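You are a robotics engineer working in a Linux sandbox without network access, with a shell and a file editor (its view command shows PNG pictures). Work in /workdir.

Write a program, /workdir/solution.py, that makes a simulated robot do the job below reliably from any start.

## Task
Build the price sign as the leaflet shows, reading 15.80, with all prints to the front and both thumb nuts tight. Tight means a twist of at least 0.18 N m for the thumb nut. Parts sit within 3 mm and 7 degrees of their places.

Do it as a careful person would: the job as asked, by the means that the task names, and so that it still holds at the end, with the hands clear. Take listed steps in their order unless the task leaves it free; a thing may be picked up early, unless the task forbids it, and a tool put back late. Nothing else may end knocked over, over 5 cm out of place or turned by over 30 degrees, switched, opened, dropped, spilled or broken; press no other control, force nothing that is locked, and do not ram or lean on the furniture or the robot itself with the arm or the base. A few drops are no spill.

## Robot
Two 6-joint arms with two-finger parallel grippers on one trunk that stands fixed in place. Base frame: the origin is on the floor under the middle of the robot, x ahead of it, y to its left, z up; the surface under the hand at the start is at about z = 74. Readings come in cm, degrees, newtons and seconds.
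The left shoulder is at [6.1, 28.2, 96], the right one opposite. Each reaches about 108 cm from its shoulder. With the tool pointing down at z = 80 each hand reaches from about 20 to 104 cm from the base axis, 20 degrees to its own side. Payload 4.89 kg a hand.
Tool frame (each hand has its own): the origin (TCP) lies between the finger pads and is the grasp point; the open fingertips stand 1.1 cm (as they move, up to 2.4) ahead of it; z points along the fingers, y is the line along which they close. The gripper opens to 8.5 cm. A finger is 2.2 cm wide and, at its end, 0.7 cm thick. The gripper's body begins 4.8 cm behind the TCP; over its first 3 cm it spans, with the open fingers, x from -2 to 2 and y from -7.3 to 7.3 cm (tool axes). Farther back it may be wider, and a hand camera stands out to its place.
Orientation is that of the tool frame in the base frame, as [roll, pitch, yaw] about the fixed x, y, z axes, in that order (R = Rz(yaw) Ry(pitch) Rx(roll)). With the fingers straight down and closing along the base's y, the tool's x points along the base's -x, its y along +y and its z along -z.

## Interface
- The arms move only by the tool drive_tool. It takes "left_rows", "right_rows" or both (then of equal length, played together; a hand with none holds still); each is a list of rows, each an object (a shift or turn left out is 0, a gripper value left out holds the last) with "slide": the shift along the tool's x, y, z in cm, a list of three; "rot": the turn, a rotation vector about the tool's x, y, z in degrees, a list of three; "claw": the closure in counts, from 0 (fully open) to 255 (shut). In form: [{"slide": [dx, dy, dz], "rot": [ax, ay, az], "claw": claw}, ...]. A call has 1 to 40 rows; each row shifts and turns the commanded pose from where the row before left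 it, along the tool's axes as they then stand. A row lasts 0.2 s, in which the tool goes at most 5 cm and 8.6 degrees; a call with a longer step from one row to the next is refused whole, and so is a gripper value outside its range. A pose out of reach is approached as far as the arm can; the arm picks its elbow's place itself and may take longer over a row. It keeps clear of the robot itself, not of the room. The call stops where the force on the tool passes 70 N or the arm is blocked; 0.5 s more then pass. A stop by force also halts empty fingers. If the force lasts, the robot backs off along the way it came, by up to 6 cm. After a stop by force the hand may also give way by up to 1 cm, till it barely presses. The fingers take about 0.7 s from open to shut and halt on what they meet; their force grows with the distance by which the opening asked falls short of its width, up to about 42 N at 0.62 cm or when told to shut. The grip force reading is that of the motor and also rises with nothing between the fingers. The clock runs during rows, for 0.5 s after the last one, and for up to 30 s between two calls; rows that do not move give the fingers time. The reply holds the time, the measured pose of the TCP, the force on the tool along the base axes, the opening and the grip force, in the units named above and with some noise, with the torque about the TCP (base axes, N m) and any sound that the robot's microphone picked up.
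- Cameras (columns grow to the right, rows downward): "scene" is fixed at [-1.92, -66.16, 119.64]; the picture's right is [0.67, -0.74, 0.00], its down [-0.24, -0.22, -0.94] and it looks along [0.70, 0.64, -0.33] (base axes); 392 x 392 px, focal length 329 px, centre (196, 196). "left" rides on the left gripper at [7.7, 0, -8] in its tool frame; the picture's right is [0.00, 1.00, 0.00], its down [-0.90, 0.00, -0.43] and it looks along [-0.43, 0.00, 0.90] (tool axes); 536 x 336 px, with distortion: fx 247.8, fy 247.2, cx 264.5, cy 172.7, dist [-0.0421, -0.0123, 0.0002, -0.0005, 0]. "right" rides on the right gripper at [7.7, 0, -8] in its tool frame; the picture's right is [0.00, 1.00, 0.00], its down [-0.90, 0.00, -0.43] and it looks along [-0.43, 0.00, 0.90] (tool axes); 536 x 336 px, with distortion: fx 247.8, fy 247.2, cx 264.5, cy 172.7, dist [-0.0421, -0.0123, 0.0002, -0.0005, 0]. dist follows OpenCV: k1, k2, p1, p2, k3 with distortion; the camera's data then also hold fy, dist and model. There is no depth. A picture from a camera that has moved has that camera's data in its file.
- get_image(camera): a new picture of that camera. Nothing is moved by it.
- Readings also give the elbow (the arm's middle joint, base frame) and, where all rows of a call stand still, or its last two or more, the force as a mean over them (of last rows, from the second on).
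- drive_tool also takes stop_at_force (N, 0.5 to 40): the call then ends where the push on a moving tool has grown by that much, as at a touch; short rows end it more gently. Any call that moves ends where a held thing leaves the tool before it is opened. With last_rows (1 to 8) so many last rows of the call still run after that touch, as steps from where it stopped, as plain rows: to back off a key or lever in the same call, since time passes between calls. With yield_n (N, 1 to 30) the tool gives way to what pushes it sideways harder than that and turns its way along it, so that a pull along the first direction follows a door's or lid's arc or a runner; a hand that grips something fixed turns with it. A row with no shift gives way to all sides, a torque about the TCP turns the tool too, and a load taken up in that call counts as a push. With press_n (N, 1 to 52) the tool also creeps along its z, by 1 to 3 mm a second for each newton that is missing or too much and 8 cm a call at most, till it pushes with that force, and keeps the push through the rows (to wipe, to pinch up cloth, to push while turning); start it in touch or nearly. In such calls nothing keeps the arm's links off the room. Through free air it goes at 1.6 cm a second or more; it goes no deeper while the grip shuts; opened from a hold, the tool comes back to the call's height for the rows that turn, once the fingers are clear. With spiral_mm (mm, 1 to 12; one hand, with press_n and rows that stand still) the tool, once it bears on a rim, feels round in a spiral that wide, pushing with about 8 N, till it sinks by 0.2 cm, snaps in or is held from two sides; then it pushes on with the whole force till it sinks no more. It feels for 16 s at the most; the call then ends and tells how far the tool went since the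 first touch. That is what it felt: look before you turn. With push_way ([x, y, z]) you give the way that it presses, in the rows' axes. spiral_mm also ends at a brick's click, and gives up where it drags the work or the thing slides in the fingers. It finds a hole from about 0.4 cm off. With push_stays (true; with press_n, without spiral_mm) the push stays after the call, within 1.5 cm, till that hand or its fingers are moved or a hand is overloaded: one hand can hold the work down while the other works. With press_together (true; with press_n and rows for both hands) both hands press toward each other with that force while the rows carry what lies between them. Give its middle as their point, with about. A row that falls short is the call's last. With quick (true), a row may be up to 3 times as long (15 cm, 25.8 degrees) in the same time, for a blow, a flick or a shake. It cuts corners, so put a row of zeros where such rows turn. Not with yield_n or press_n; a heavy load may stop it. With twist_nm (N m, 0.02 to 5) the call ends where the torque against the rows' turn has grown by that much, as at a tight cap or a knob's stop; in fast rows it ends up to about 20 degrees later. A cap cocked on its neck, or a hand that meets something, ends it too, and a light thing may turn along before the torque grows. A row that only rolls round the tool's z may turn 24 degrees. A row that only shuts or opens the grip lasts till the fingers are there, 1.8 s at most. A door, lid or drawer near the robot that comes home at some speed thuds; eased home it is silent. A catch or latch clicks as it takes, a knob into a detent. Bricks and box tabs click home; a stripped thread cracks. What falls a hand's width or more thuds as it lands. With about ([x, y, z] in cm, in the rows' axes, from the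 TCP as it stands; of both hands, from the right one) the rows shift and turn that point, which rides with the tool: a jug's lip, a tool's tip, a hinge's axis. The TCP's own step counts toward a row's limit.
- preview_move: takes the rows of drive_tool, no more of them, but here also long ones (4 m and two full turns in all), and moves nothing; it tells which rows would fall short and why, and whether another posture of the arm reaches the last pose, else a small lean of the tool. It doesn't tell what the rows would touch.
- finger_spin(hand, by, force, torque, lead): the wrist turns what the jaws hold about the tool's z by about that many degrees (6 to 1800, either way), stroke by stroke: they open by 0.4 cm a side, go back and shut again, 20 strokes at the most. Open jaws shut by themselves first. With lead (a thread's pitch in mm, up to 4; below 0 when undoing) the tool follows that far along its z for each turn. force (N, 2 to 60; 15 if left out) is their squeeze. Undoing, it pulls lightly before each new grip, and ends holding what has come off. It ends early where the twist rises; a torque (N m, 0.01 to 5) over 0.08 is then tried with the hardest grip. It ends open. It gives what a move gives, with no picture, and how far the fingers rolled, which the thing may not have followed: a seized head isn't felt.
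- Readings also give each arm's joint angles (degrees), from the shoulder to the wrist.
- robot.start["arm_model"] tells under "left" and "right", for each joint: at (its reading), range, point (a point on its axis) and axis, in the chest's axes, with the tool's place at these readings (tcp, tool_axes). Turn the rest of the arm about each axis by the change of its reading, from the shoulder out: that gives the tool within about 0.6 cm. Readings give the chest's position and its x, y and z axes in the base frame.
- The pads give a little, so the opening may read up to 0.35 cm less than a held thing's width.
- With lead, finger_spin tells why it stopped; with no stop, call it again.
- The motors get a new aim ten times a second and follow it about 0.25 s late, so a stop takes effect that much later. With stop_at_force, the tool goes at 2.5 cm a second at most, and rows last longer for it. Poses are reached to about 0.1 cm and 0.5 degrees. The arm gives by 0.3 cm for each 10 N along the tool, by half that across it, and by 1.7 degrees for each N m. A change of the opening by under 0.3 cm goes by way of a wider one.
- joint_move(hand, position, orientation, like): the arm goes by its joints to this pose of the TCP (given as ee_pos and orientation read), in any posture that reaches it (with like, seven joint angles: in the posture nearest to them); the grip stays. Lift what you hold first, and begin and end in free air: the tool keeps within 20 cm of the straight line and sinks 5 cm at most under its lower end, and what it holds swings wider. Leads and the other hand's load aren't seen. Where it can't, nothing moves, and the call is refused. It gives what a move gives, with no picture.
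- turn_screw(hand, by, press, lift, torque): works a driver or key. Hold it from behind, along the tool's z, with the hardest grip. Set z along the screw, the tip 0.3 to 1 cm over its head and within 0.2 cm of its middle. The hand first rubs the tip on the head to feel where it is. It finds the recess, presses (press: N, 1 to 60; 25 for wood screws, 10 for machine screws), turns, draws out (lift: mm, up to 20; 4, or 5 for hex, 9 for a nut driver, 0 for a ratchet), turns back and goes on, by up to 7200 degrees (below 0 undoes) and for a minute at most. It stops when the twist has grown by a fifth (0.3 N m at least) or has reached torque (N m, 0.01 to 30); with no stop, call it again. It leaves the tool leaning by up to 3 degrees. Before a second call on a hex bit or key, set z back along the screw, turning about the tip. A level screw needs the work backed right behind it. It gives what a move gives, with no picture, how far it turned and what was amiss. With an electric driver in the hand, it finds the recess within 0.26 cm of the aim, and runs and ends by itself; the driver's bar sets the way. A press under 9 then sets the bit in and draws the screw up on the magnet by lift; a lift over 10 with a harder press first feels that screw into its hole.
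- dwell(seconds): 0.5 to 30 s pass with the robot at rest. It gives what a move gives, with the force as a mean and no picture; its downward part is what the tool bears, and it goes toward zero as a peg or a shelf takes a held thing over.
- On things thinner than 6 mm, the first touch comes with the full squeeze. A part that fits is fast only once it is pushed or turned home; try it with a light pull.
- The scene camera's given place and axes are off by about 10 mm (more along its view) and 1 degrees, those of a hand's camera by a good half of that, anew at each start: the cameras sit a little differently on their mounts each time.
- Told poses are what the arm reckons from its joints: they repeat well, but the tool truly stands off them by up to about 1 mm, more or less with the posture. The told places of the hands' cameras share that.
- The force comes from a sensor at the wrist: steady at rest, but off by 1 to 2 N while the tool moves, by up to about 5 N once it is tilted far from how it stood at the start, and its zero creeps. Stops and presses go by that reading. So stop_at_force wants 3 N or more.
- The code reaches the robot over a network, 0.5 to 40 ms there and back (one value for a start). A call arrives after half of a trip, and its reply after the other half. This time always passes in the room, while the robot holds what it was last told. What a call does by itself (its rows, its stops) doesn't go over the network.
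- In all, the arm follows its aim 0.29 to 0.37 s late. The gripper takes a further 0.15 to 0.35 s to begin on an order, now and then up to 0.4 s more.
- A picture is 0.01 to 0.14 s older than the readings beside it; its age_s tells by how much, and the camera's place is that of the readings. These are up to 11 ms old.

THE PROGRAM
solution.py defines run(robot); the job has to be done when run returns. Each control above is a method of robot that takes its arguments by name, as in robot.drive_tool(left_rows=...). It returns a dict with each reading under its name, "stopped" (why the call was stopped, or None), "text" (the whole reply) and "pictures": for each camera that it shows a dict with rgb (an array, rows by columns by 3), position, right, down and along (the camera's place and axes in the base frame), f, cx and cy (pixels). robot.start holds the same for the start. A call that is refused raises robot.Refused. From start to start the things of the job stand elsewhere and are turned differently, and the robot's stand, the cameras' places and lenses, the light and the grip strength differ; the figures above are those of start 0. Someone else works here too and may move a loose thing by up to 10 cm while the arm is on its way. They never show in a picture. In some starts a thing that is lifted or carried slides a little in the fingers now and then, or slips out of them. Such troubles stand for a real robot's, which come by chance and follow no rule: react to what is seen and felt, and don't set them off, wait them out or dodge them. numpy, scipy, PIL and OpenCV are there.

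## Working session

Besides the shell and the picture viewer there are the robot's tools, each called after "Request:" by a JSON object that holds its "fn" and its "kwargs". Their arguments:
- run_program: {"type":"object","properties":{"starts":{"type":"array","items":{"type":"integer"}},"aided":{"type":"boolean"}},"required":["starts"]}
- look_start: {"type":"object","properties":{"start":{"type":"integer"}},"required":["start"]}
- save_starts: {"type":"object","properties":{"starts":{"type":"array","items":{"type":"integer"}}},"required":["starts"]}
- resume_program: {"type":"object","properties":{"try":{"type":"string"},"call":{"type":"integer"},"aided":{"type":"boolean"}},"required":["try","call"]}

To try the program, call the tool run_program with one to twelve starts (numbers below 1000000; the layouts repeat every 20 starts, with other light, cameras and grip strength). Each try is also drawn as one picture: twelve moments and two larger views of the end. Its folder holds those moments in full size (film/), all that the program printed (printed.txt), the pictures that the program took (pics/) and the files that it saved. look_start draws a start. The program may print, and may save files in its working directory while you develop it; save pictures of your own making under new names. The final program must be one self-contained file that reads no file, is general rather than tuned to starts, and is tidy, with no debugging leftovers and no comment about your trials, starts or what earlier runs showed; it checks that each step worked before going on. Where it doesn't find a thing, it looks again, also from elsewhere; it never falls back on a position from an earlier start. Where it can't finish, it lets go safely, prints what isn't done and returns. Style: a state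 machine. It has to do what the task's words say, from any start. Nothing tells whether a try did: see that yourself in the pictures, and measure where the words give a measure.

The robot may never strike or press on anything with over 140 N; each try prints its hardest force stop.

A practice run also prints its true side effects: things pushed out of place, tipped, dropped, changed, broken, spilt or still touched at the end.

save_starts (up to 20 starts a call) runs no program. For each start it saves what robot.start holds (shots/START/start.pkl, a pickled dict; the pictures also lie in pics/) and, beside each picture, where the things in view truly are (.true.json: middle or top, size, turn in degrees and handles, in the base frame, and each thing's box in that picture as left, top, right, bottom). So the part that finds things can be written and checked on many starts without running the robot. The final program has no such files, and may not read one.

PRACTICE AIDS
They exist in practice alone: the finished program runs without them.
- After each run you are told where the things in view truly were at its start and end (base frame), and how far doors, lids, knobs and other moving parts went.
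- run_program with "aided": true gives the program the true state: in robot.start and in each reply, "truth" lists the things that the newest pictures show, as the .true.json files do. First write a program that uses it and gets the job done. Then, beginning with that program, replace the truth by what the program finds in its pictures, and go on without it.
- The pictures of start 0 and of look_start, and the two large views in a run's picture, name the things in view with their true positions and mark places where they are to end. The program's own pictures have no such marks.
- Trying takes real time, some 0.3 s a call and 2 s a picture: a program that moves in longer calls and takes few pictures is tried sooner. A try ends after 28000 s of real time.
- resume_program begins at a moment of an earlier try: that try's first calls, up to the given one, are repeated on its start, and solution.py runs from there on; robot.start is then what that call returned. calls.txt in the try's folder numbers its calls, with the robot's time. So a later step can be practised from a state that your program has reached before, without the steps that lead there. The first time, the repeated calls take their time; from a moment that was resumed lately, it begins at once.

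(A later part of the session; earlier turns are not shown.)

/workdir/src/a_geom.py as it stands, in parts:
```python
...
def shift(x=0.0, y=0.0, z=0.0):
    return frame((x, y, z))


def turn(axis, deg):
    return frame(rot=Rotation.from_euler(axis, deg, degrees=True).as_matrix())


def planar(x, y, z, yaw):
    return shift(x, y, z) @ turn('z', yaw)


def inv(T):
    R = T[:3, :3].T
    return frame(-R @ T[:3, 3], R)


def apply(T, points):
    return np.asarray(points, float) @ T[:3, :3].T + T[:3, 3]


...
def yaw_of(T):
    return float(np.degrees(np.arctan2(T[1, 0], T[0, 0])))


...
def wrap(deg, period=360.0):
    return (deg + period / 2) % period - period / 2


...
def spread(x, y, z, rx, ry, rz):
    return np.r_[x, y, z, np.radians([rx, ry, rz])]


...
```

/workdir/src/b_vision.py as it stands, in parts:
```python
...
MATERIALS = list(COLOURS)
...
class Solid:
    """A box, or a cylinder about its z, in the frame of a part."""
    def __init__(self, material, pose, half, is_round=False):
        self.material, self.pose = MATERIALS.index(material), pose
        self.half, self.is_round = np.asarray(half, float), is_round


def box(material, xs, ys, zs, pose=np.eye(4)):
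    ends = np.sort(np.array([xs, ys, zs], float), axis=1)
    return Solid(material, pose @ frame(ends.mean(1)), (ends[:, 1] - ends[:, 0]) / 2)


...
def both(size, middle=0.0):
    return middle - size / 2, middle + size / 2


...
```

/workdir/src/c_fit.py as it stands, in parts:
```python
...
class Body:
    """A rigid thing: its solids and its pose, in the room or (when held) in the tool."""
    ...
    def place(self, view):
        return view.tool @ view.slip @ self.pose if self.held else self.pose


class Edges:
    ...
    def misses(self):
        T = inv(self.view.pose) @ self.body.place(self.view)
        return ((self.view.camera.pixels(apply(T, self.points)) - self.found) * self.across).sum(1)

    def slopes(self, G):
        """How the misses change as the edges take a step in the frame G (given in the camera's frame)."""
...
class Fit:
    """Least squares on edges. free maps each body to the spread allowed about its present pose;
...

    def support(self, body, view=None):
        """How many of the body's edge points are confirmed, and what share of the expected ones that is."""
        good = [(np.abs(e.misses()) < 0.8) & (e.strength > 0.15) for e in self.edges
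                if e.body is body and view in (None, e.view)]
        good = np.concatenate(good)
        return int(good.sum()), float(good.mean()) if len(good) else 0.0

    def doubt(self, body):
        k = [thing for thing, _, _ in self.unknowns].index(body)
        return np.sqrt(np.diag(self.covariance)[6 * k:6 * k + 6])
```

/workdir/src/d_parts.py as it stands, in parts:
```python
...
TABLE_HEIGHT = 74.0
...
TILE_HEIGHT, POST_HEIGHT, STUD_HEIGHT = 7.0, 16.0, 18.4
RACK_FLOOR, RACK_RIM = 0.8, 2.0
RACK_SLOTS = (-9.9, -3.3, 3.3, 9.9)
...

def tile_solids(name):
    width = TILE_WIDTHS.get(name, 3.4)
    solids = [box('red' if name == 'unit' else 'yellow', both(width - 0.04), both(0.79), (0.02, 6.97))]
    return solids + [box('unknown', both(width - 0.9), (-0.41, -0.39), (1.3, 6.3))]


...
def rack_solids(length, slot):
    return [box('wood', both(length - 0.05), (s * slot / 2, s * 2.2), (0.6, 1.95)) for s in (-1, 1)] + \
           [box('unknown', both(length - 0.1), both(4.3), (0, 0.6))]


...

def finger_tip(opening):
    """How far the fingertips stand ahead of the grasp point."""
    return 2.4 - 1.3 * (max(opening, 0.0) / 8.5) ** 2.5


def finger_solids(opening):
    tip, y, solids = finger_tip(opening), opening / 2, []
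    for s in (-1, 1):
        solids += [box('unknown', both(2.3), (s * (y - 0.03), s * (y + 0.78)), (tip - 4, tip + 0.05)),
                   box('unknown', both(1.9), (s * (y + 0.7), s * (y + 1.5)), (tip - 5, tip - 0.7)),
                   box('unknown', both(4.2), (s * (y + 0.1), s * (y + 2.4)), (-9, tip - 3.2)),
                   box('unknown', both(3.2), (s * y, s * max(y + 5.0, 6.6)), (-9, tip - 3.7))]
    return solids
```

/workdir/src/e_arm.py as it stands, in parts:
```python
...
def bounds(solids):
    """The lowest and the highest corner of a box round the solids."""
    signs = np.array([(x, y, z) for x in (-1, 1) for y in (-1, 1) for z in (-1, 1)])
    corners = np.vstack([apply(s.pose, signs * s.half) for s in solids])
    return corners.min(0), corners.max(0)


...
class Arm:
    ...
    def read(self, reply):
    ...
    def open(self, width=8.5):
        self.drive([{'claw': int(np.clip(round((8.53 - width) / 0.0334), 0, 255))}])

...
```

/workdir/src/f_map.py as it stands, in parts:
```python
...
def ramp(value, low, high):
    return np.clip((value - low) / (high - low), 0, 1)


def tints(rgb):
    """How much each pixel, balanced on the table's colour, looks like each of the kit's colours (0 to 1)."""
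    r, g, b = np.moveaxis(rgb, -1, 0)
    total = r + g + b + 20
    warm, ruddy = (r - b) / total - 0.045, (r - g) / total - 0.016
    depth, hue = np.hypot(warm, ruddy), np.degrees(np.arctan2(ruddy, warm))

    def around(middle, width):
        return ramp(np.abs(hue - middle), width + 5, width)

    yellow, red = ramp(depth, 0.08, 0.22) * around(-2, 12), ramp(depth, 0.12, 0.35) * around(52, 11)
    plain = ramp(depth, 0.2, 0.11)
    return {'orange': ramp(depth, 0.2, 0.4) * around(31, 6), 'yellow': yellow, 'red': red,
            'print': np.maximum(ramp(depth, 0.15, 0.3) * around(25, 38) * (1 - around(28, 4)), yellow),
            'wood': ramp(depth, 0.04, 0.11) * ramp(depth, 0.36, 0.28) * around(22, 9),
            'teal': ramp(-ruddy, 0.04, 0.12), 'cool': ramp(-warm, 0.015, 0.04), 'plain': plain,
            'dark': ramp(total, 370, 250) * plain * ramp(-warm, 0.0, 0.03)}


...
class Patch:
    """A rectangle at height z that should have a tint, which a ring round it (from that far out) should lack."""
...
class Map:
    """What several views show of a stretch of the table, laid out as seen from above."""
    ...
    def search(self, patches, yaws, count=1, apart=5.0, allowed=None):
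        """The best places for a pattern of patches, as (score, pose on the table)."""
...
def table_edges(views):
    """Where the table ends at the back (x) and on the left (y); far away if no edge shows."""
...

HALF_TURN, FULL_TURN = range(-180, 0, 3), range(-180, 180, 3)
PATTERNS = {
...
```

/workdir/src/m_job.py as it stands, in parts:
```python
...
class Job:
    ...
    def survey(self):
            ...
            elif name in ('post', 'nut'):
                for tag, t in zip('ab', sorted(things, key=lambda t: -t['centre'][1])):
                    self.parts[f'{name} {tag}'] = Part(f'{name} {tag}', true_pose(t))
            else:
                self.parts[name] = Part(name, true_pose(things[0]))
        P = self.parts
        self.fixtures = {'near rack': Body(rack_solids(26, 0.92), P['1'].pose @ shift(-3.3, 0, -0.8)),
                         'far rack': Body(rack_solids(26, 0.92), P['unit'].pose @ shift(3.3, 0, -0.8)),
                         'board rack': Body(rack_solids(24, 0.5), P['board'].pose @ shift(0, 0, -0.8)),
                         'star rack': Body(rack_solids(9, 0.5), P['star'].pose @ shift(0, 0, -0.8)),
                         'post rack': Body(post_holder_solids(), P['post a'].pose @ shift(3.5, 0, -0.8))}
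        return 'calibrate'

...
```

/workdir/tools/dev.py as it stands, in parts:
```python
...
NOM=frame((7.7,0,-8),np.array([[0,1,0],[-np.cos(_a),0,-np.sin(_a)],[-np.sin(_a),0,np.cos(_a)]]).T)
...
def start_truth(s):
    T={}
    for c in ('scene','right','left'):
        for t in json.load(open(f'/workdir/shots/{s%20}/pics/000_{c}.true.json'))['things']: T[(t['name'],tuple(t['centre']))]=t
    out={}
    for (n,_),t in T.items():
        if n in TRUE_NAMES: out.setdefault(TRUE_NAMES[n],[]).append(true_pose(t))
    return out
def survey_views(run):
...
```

View /workdir/v/a.png

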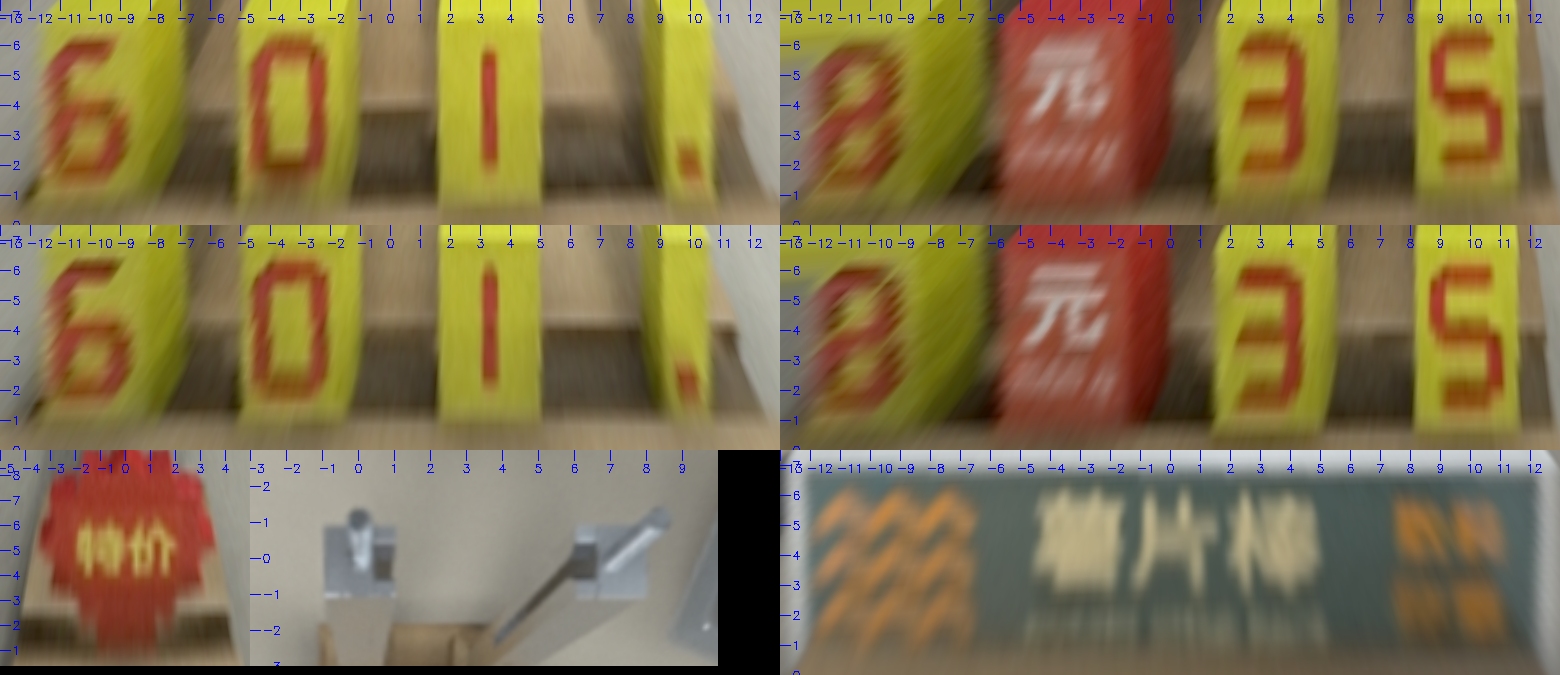

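```bash
cd /workdir; python - <<'E'
p='src/b_vision.py'; s=open(p).read()
s=s.replace("""        self.half, self.is_round = np.asarray(half, float), is_round

""","""        self.half, self.is_round = np.asarray(half, float), is_round

    def moved(self, T):
        return Solid(MATERIALS[self.material], T @ self.pose, self.half, self.is_round)

""",1)
open(p,'w').write(s)
p='src/c_fit.py'; s=open(p).read()
a=s.index("    def support(self"); b=s.index("    def doubt(self")
s=s[:a]+'''    def support(self, body, view=None):
        """The share of the body's edges that the pictures confirm, in the worse of its x and y."""
        seen, expected = np.zeros(2), np.full(2, 1.0)
        for e in self.edges:
            if e.body is body and view in (None, e.view) and len(e.points):
                weight = e.slopes(inv(e.view.pose) @ body.place(e.view))[:, :2] ** 2
                weight /= weight.sum(1, keepdims=True) + 1e-6
                seen += weight[(np.abs(e.misses()) < 0.9) & (e.strength > 0.15)].sum(0)
                expected += weight.sum(0)
        return float((seen / expected).min())

'''+s[b:]
open(p,'w').write(s)
p='src/d_parts.py'; s=open(p).read()
s=s.replace("""def tile_solids(name):
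    width""","""def tile_solids(name):
    if name == 'unread':
        return [box('unknown', both(4.2), both(0.8), (0, TILE_HEIGHT))]
    width""")
s=s.replace("""def finger_tip(""","""def leaflet_solids():
    return [box('white', both(42), (0, 0.2), (0, 29.7), turn('x', -27)),
            box('unknown', both(39), (-0.02, 0), (1.5, 28.2), turn('x', -27))]


def finger_tip(""")
s=s.replace("""    tip, y, solids = finger_tip(opening), opening / 2, []
""","""    tip, y, solids = finger_tip(opening), opening / 2, [box('unknown', both(5.0), both(7.6), (-12, -4.6))]
""")
open(p,'w').write(s)
p='src/f_map.py'; s=open(p).read()
s=s[:s.index("HALF_TURN, FULL_TURN")].rstrip()+'\n'
s=s.replace("""            'dark': ramp""","""            'white': ramp(-warm, 0.015, 0.035) * ramp(total, 330, 430) * plain, 'table': ramp(depth, 0.04, 0.02),
            'dark': ramp""")
open(p,'w').write(s)
E
cat > src/g_scene.py <<'E'


# ---------------------------------------------------------------- what stands where

SHAPES = {'base': base_solids, 'post': post_solids, 'bar': bar_solids, 'board': board_solids, 'rail': rail_solids,
          'nut': nut_solids, 'star': star_solids, 'leaflet': leaflet_solids, 'post rack': post_holder_solids,
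          'tile rack': lambda: rack_solids(26, 0.92), 'board rack': lambda: rack_solids(24, 0.5),
          'star rack': lambda: rack_solids(9, 0.5)}
LOADS = {'tile rack': [('tile', x, 0) for x in RACK_SLOTS], 'post rack': [('post', -3.5, 0), ('post', 3.5, 180)],
         'board rack': [('board', 0, 0)], 'star rack': [('star', 0, 0)]}
PATCHES = {
    'base': [Patch('orange', 1.5, both(30.3), both(8.9)), Patch('plain', 1.5, both(10), both(1.1, -3.4), None)],
    'rail': [Patch('orange', 1.2, both(29.2), both(2.4))],
    'bar': [Patch('dark', 1.2, both(24.4), both(1.8)), Patch('plain', 1.2, both(24.4), both(6), None)],
    'nut': [Patch('dark', 1.2, both(2.1), both(2.1)), Patch('plain', 1.2, both(6), both(6), None)],
    'tile rack': [Patch('wood', 2.0, both(26), both(4.4))],
    'star rack': [Patch('wood', 2.0, both(9), both(4.4))],
    'board rack': [Patch('wood', 2.0, both(24), both(4.4))],
    'post rack': [Patch('wood', 0.8, both(12), both(6))],
    'leaflet': [Patch('white', 0.8, both(42), (0.2, 1.4), None), Patch('table', 0, both(42), (-2.5, -0.6), None),
                Patch('white', 4, both(42), (-1, 5))],
}
RIDER_PATCHES = {'tile': ('print', 2.0), 'star': ('red', 6.0), 'board': ('teal', 24.0)}
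KIT = ('base', 'leaflet', 'tile rack', 'tile rack', 'star rack', 'board rack', 'post rack', 'rail', 'bar', 'nut', 'nut')
ON_TABLE = spread(1.5, 1.5, 0.03, 0.03, 0.03, 8)


class Thing(Body):
    """A part, a rack or the base. What stands in a carrier moves with it."""

    def __init__(self, kind, pose, carrier=None):
        self.kind, self.carrier, self.placed = kind, carrier, False
        self.name = 'unread' if kind == 'tile' else kind
        super().__init__(tile_solids(self.name) if kind == 'tile' else SHAPES[kind](), pose)

    @property
    def height(self):
        return bounds(self.solids)[1][2]

    @property
    def root(self):
        return self.carrier or self


class Scene:
    """The things found so far, and the walls."""

    def __init__(self):
        self.things, self.walls = [], []
        self.xs, self.ys = (24.0, 110.0), (-56.0, 70.0)

    def enclose(self, back, left):
        self.xs, self.ys = (24.0, min(back, 120) - 1), (-56.0, min(left, 80) - 1)
        self.walls = [Body([box('unknown', (-60, 160), (left, left + 30), (0, 220))], np.eye(4)),
                      Body([box('unknown', (back, back + 30), (-160, 160), (0, 220))], np.eye(4))]

    def every(self, kind):
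        return [t for t in self.things if t.kind == kind]

    def riders(self, thing):
        return [t for t in self.things if t.carrier is thing]

    def whole(self, thing):
        """The thing and what stands in it, as one body."""
        extra = [s.moved(inv(thing.pose) @ t.pose) for t in self.riders(thing) for s in t.solids]
        return Body(thing.solids + extra, thing.pose)

    def move(self, thing, pose):
        for rider in self.riders(thing):
            rider.pose = pose @ inv(thing.pose) @ rider.pose
        thing.pose = pose

    def around(self, thing):
        """What else may hide the thing in a picture."""
        return [t for t in self.things if thing not in (t, t.carrier)
                and (t.held or np.linalg.norm(t.pose[:2, 3] - thing.pose[:2, 3]) < 35)]

    def refine(self, thing, views, reaches, spacing=4.0):
        """Fit a thing on the table to the views; gives the share of its edges that they confirm."""
        body = self.whole(thing)
        fit = Fit(views, {body: ON_TABLE}, self.around(thing), reaches=reaches, spacing=spacing)
        self.move(thing, planar(*body.pose[:2, 3], TABLE_HEIGHT, yaw_of(body.pose)))
        return fit.support(body)

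    def patches(self, thing):
        patches = list(PATCHES[thing.kind])
        for rider in self.riders(thing):
            if rider.kind in RIDER_PATCHES and not rider.placed:
                tint, width = RIDER_PATCHES[rider.kind]
                patches.append(Patch(tint, 6.0, both(width, (inv(thing.pose) @ rider.pose)[0, 3]), both(0.7), None))
        return patches

    def vacant(self, thing, x, y):
        """Where on a grid the thing's middle could be without lying in another thing."""
        free = np.ones(x.shape, bool)
        for other in self.things:
            if other is not thing and other.carrier is None and not other.held:
                low, high = bounds(other.solids)
                local = apply(inv(other.pose), np.stack([x, y, np.full_like(x, TABLE_HEIGHT)], -1))[..., :2]
                free &= (np.maximum(low[:2] - local, local - high[:2]) > 0.9).any(-1)
        return free

    def locate(self, thing, area, yaws):
        """Look for the thing in the mapped area and put it at the best match. False if nothing matches."""
        was, matches = thing.pose, []
        for score, pose in area.search(self.patches(thing), yaws, 3, 3.0, lambda x, y: self.vacant(thing, x, y)):
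            if not matches or score > 0.6 * matches[0][1]:
                self.move(thing, pose)
                support = self.refine(thing, area.views, (7, 4, 2), 5.0)
                matches.append((score * support, score, thing.pose, support))
        best = max(matches, key=lambda match: match[0])
        thing.matches = matches
        found = best[0] > 0.06
        self.move(thing, best[2] if found else was)
        return found

    def discover(self, kind, area):
        """Add a thing of that kind, with what stands in it, if the area shows one."""
        thing = Thing(kind, np.eye(4))
        new = [thing] + [Thing(part, planar(x, 0, RACK_FLOOR, yaw), thing) for part, x, yaw in LOADS.get(kind, [])]
        self.things += new
        yaws = {'base': range(-180, 180, 3), 'nut': (0,), 'leaflet': range(-120, -59, 3)}.get(kind, range(-180, 0, 3))
        if not self.locate(thing, area, yaws):
            self.things = [t for t in self.things if t not in new]

    def missing(self):
        kinds = list(KIT)
        for thing in self.things:
            if thing.kind in kinds:
                kinds.remove(thing.kind)
        return kinds
E
cat > tools/t16.py <<'E'
exec(open('/workdir/tools/dev.py').read())
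def refs(s):
    T=start_truth(s)
    return {'base':T['base'],'rail':T['rail'],'bar':T['bar'],'nut':T['nut'],'tile rack':[T['1'][0]@shift(-3.3),T['unit'][0]@shift(3.3)],'star rack':T['star'],'board rack':T['board'],'post rack':[T['post'][0]@shift(3.5)],'leaflet':[]}
if __name__=='__main__':
  for run in sys.argv[1:]:
    s=int(run.split('start')[1]); V=survey_views(run); t0=time.time(); ref=refs(s)
    for v in V: v.camera.mount=NOM.copy()
    S=Scene(); S.enclose(*table_edges(V)); S.discover('base',Map(V,S.xs,S.ys)); base=S.every('base')[0]
    Fit(V,{base:ON_TABLE},mount=spread(.3,.3,.3,.7,.7,.7),reaches=(6,3,2))
    A=Map(V,S.xs,S.ys)
    for k in S.missing(): S.discover(k,A)
    out=f'{s}: edges {S.xs[1]+1:.0f} {S.ys[1]+1:.0f} missing {S.missing()}'
    for t in S.things:
        if t.carrier is None:
            m=sorted(t.matches,key=lambda m:-m[0]); out+=f' | {t.kind[:5]} {m[0][1]:.2f}*{m[0][3]:.2f}'; T1=t.pose
            if ref[t.kind]:
                R=min(ref[t.kind],key=lambda R:np.linalg.norm(R[:2,3]-T1[:2,3])); out+=f"({np.linalg.norm(R[:2,3]-T1[:2,3]):.1f},{0 if t.kind=='nut' else wrap(yaw_of(R)-yaw_of(T1),360 if t.kind=='base' else 180):.0f})"
            else: out+=f'@{T1[0,3]:.1f},{T1[1,3]:.1f},{yaw_of(T1):.0f}'
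            o=[x for x in m if np.linalg.norm(x[2][:2,3]-T1[:2,3])>1.5]
            if o and t.kind not in('nut','tile rack'): out+=f'>{o[0][1]:.2f}*{o[0][3]:.2f}'
    print(out,round(time.time()-t0,1))
E
sed -i 's/^SHAPES = .*/OLD = {"post": 1,/' src/m_job.py; python - <<'E'
s=open('/workdir/src/m_job.py').read()
s=s.replace('''OLD = {"post": 1,
          'star': star_solids}
''','')
open('/workdir/src/m_job.py','w').write(s)
E
python tools/t16.py 018_start{1,2,3,5,6,7,15,17}
```

```text
1: edges 120 57 missing [] | base 0.75*0.48(0.2,0)>0.58*0.10 | leafl 0.46*0.19@85.1,-1.9,-87>0.44*0.15 | tile  0.83*0.86(0.3,-0) | tile  0.87*0.75(0.3,0) | star  0.62*0.90(0.3,-0)>0.41*0.04 | board 0.30*0.31(1.2,-0)>0.25*0.21 | post  0.47*0.64(0.2,-0)>0.33*0.14 | rail 0.89*0.95(0.3,-0)>0.76*0.13 | bar 0.95*0.77(0.2,-0)>0.88*0.11 | nut 0.94*0.84(0.2,0) | nut 0.94*0.75(0.2,0) 9.1
2: edges 120 59 missing ['leaflet'] | base 0.74*0.53(0.4,-0)>0.57*0.06 | tile  0.81*0.90(0.4,-0) | tile  0.87*0.83(0.4,0) | star  0.66*0.26(0.7,-10)>0.42*0.07 | board 0.36*0.38(0.4,0)>0.30*0.11 | post  0.54*0.79(0.4,-1)>0.35*0.06 | rail 0.82*0.90(0.4,0)>0.71*0.12 | bar 0.94*0.68(0.3,0)>0.86*0.02 | nut 0.94*0.82(0.4,0) | nut 0.95*0.59(0.4,0) 9.2
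3: edges 120 59 missing [] | base 0.73*0.28(0.8,0)>0.60*0.14 | leafl 0.47*0.55@84.4,-6.3,-93>0.49*0.14 | tile  0.79*0.61(0.7,0) | tile  0.86*0.53(0.8,0) | star  0.69*0.76(0.7,-0)>0.43*0.11 | board 0.37*0.29(1.1,3)>0.30*0.20 | post  0.49*0.71(0.9,0)>0.31*0.12 | rail 0.76*0.54(0.8,-0)>0.67*0.20 | bar 0.74*0.61(0.9,0)>0.68*0.10 | nut 0.84*0.57(0.9,0) | nut 0.85*0.54(0.9,0) 8.3
5: edges 103 56 missing [] | base 0.75*0.21(0.5,0)>0.58*0.14 | leafl 0.43*0.28@86.1,-1.8,-91>0.42*0.22 | tile  0.86*0.72(0.4,1) | tile  0.80*0.73(0.5,-0) | star  0.58*0.86(0.4,0)>0.40*0.04 | board 0.41*0.20(1.1,-3)>0.35*0.22 | post  0.70*0.67(0.7,0)>0.44*0.14 | rail 0.89*0.95(0.5,0)>0.76*0.09 | bar 0.94*0.80(0.5,0)>0.88*0.13 | nut 0.95*0.85(0.5,0) | nut 0.95*0.73(0.6,0) 6.0
6: edges 103 63 missing ['board rack'] | base 0.75*0.30(0.2,-0)>0.60*0.12 | leafl 0.51*0.48@81.7,2.4,-90>0.49*0.23 | tile  0.87*0.83(0.2,0) | tile  0.85*0.82(0.2,0) | star  0.65*0.82(0.1,-1)>0.61*0.31 | post  0.52*0.63(0.2,-1)>0.43*0.22 | rail 0.88*0.92(0.2,-0)>0.74*0.13 | bar 0.94*0.85(0.1,-0)>0.87*0.10 | nut 0.94*0.88(0.2,0) | nut 0.94*0.75(0.1,0) 6.3
7: edges 120 67 missing ['board rack'] | base 0.79*0.48(0.6,-0)>0.60*0.08 | leafl 0.48*0.33@86.4,8.8,-90>0.43*0.02 | tile  0.85*0.82(0.6,-0) | tile  0.81*0.73(0.5,-0) | star  0.67*0.80(0.6,-1)>0.41*0.28 | post  0.59*0.56(0.6,-0)>0.57*0.11 | rail 0.86*0.90(0.6,0)>0.75*0.13 | bar 0.95*0.84(0.6,-0)>0.88*0.01 | nut 0.96*0.94(0.6,0) | nut 0.96*0.83(0.6,0) 8.2
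15: edges 86 67 missing [] | base 0.73*0.28(0.1,0)>0.59*0.13 | leafl 0.59*0.45@81.3,14.5,-90>0.52*0.11 | tile  0.85*0.88(0.1,0) | tile  0.86*0.75(0.1,-0) | star  0.62*0.87(0.1,-0)>0.52*0.45 | board 0.31*0.68(0.1,0)>0.26*0.27 | post  0.65*0.75(0.1,0)>0.59*0.12 | rail 0.87*0.97(0.0,-0)>0.76*0.22 | bar 0.95*0.63(0.1,0)>0.89*0.11 | nut 0.95*0.92(0.2,0) | nut 0.94*0.89(0.1,0) 6.4
17: edges 120 58 missing [] | base 0.68*0.38(0.4,-0)>0.57*0.13 | leafl 0.45*0.35@86.3,-2.3,-91>0.46*0.21 | tile  0.86*0.92(0.3,0) | tile  0.77*0.77(0.5,-0) | star  0.61*0.88(0.4,-0)>0.39*0.06 | board 0.42*0.18(0.8,-5)>0.38*0.16 | post  0.47*0.76(0.4,0)>0.31*0.05 | rail 0.85*0.92(0.4,-1)>0.73*0.12 | bar 0.94*0.75(0.5,-0)>0.86*0.00 | nut 0.96*0.82(0.4,0) | nut 0.96*0.79(0.4,0) 8.4
```

```bash
cd /workdir; python - <<'E'
p='src/g_scene.py'; s=open(p).read()
s=s.replace("matches.append((score * support, score, thing.pose, support))","matches.append((score * (support + 0.25), score, thing.pose, support))")
s=s.replace("found = best[0] > 0.06","found = best[0] > LEAST.get(thing.kind, 0.3)")
s=s.replace("ON_TABLE =","LEAST = {}\nON_TABLE =")
open(p,'w').write(s)
E
cat > tools/t17.py <<'E'
exec(open('/workdir/tools/dev.py').read())
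LEAST.update({k:0.1 for k in KIT})
for run in sys.argv[1:]:
    s=int(run.split('start')[1]); V=survey_views(run); t0=time.time()
    for v in V: v.camera.mount=NOM.copy()
    S=Scene(); S.enclose(110,table_edges(V)[1]); S.discover('base',Map(V,S.xs,S.ys)); base=S.every('base')[0]
    Fit(V,{base:ON_TABLE},mount=spread(.3,.3,.3,.7,.7,.7),reaches=(6,3,2))
    A=Map(V,S.xs,S.ys)
    for k in S.missing(): S.discover(k,A)
    out=f'{s} {S.missing()}:'
    LEAST.update({k:-1 for k in KIT})
    for k in dict.fromkeys(KIT):
        own=[max(t.matches,key=lambda m:m[0])[0] for t in S.every(k)] or [0]
        keep=list(S.things); S.discover(k,A); t=S.things[len(keep)]; m=max(t.matches,key=lambda m:m[0]); S.things=keep
        out+=f' | {k[:5]} {min(own):.2f} > {m[0]:.2f}({m[1]:.2f})'+(f'@{m[2][0,3]:.0f},{m[2][1,3]:.0f}' if m[0]>.12 else '')
    LEAST.update({k:0.1 for k in KIT})
    print(out)
E
python tools/t17.py 018_start{1,2,3,5,6,7,15,17}
```

```text
1 []: | base 0.55 > 0.16(0.47)@75,4 | leafl 0.20 > 0.13(0.38)@84,-0 | tile  0.87 > 0.09(0.21) | star  0.72 > 0.09(0.22) | board 0.17 > 0.07(0.14) | post  0.42 > 0.11(0.31) | rail 1.06 > 0.19(0.40)@82,-8 | bar 0.97 > 0.34(0.58)@46,10 | nut 0.94 > 0.42(0.63)@108,-19
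2 []: | base 0.58 > 0.24(0.53)@92,-18 | leafl 0.16 > 0.19(0.39)@86,2 | tile  0.93 > 0.10(0.24) | star  0.42 > 0.10(0.34) | board 0.22 > 0.07(0.17) | post  0.57 > 0.15(0.34)@85,-20 | rail 0.94 > 0.20(0.33)@64,16 | bar 0.87 > 0.22(0.62)@50,-1 | nut 0.79 > 0.33(0.58)@106,-34
3 []: | base 0.39 > 0.20(0.51)@79,1 | leafl 0.37 > 0.23(0.42)@84,-4 | tile  0.67 > 0.08(0.17) | star  0.70 > 0.11(0.24) | board 0.20 > 0.08(0.20) | post  0.47 > 0.11(0.31) | rail 0.60 > 0.17(0.37)@81,17 | bar 0.64 > 0.30(0.51)@100,13 | nut 0.68 > 0.30(0.66)@99,13
5 []: | base 0.34 > 0.24(0.51)@82,-1 | leafl 0.23 > 0.18(0.36)@86,-1 | tile  0.79 > 0.17(0.34)@66,17 | star  0.64 > 0.07(0.21) | board 0.19 > 0.09(0.20) | post  0.64 > 0.11(0.34) | rail 1.07 > 0.16(0.42)@77,-16 | bar 0.99 > 0.29(0.53)@32,-3 | nut 0.93 > 0.50(0.66)@108,-21
6 []: | base 0.41 > 0.18(0.47)@89,-20 | leafl 0.37 > 0.17(0.36)@81,4 | tile  0.91 > 0.06(0.24) | star  0.70 > 0.34(0.61)@72,-54 | board 0.11 > 0.07(0.20) | post  0.46 > 0.19(0.41)@75,-24 | rail 1.03 > 0.20(0.41)@74,27 | bar 1.03 > 0.38(0.65)@104,35 | nut 0.94 > 0.25(0.70)@95,25
7 []: | base 0.58 > 0.19(0.50)@79,17 | leafl 0.28 > 0.12(0.36) | tile  0.79 > 0.07(0.22) | star  0.70 > 0.22(0.41)@77,-50 | board 0.15 > 0.08(0.21) | post  0.48 > 0.21(0.57)@77,-51 | rail 0.99 > 0.26(0.41)@72,29 | bar 1.04 > 0.27(0.61)@107,42 | nut 1.04 > 0.35(0.57)@98,48
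15 []: | base 0.38 > 0.16(0.45)@62,9 | leafl 0.34 > 0.11(0.37) | tile  0.86 > 0.06(0.16) | star  0.70 > 0.36(0.52)@72,-49 | board 0.29 > 0.10(0.16) | post  0.64 > 0.22(0.59)@71,-50 | rail 1.06 > 0.17(0.40)@80,22 | bar 0.84 > 0.34(0.58)@35,17 | nut 1.07 > 0.30(0.46)@80,-35
17 []: | base 0.43 > 0.19(0.49)@47,-1 | leafl 0.27 > 0.19(0.42)@86,-2 | tile  0.79 > 0.08(0.18) | star  0.69 > 0.08(0.23) | board 0.18 > 0.06(0.18) | post  0.47 > 0.09(0.25) | rail 1.00 > 0.14(0.40)@84,11 | bar 0.94 > 0.31(0.52)@101,18 | nut 0.99 > 0.30(0.65)@96,20
```

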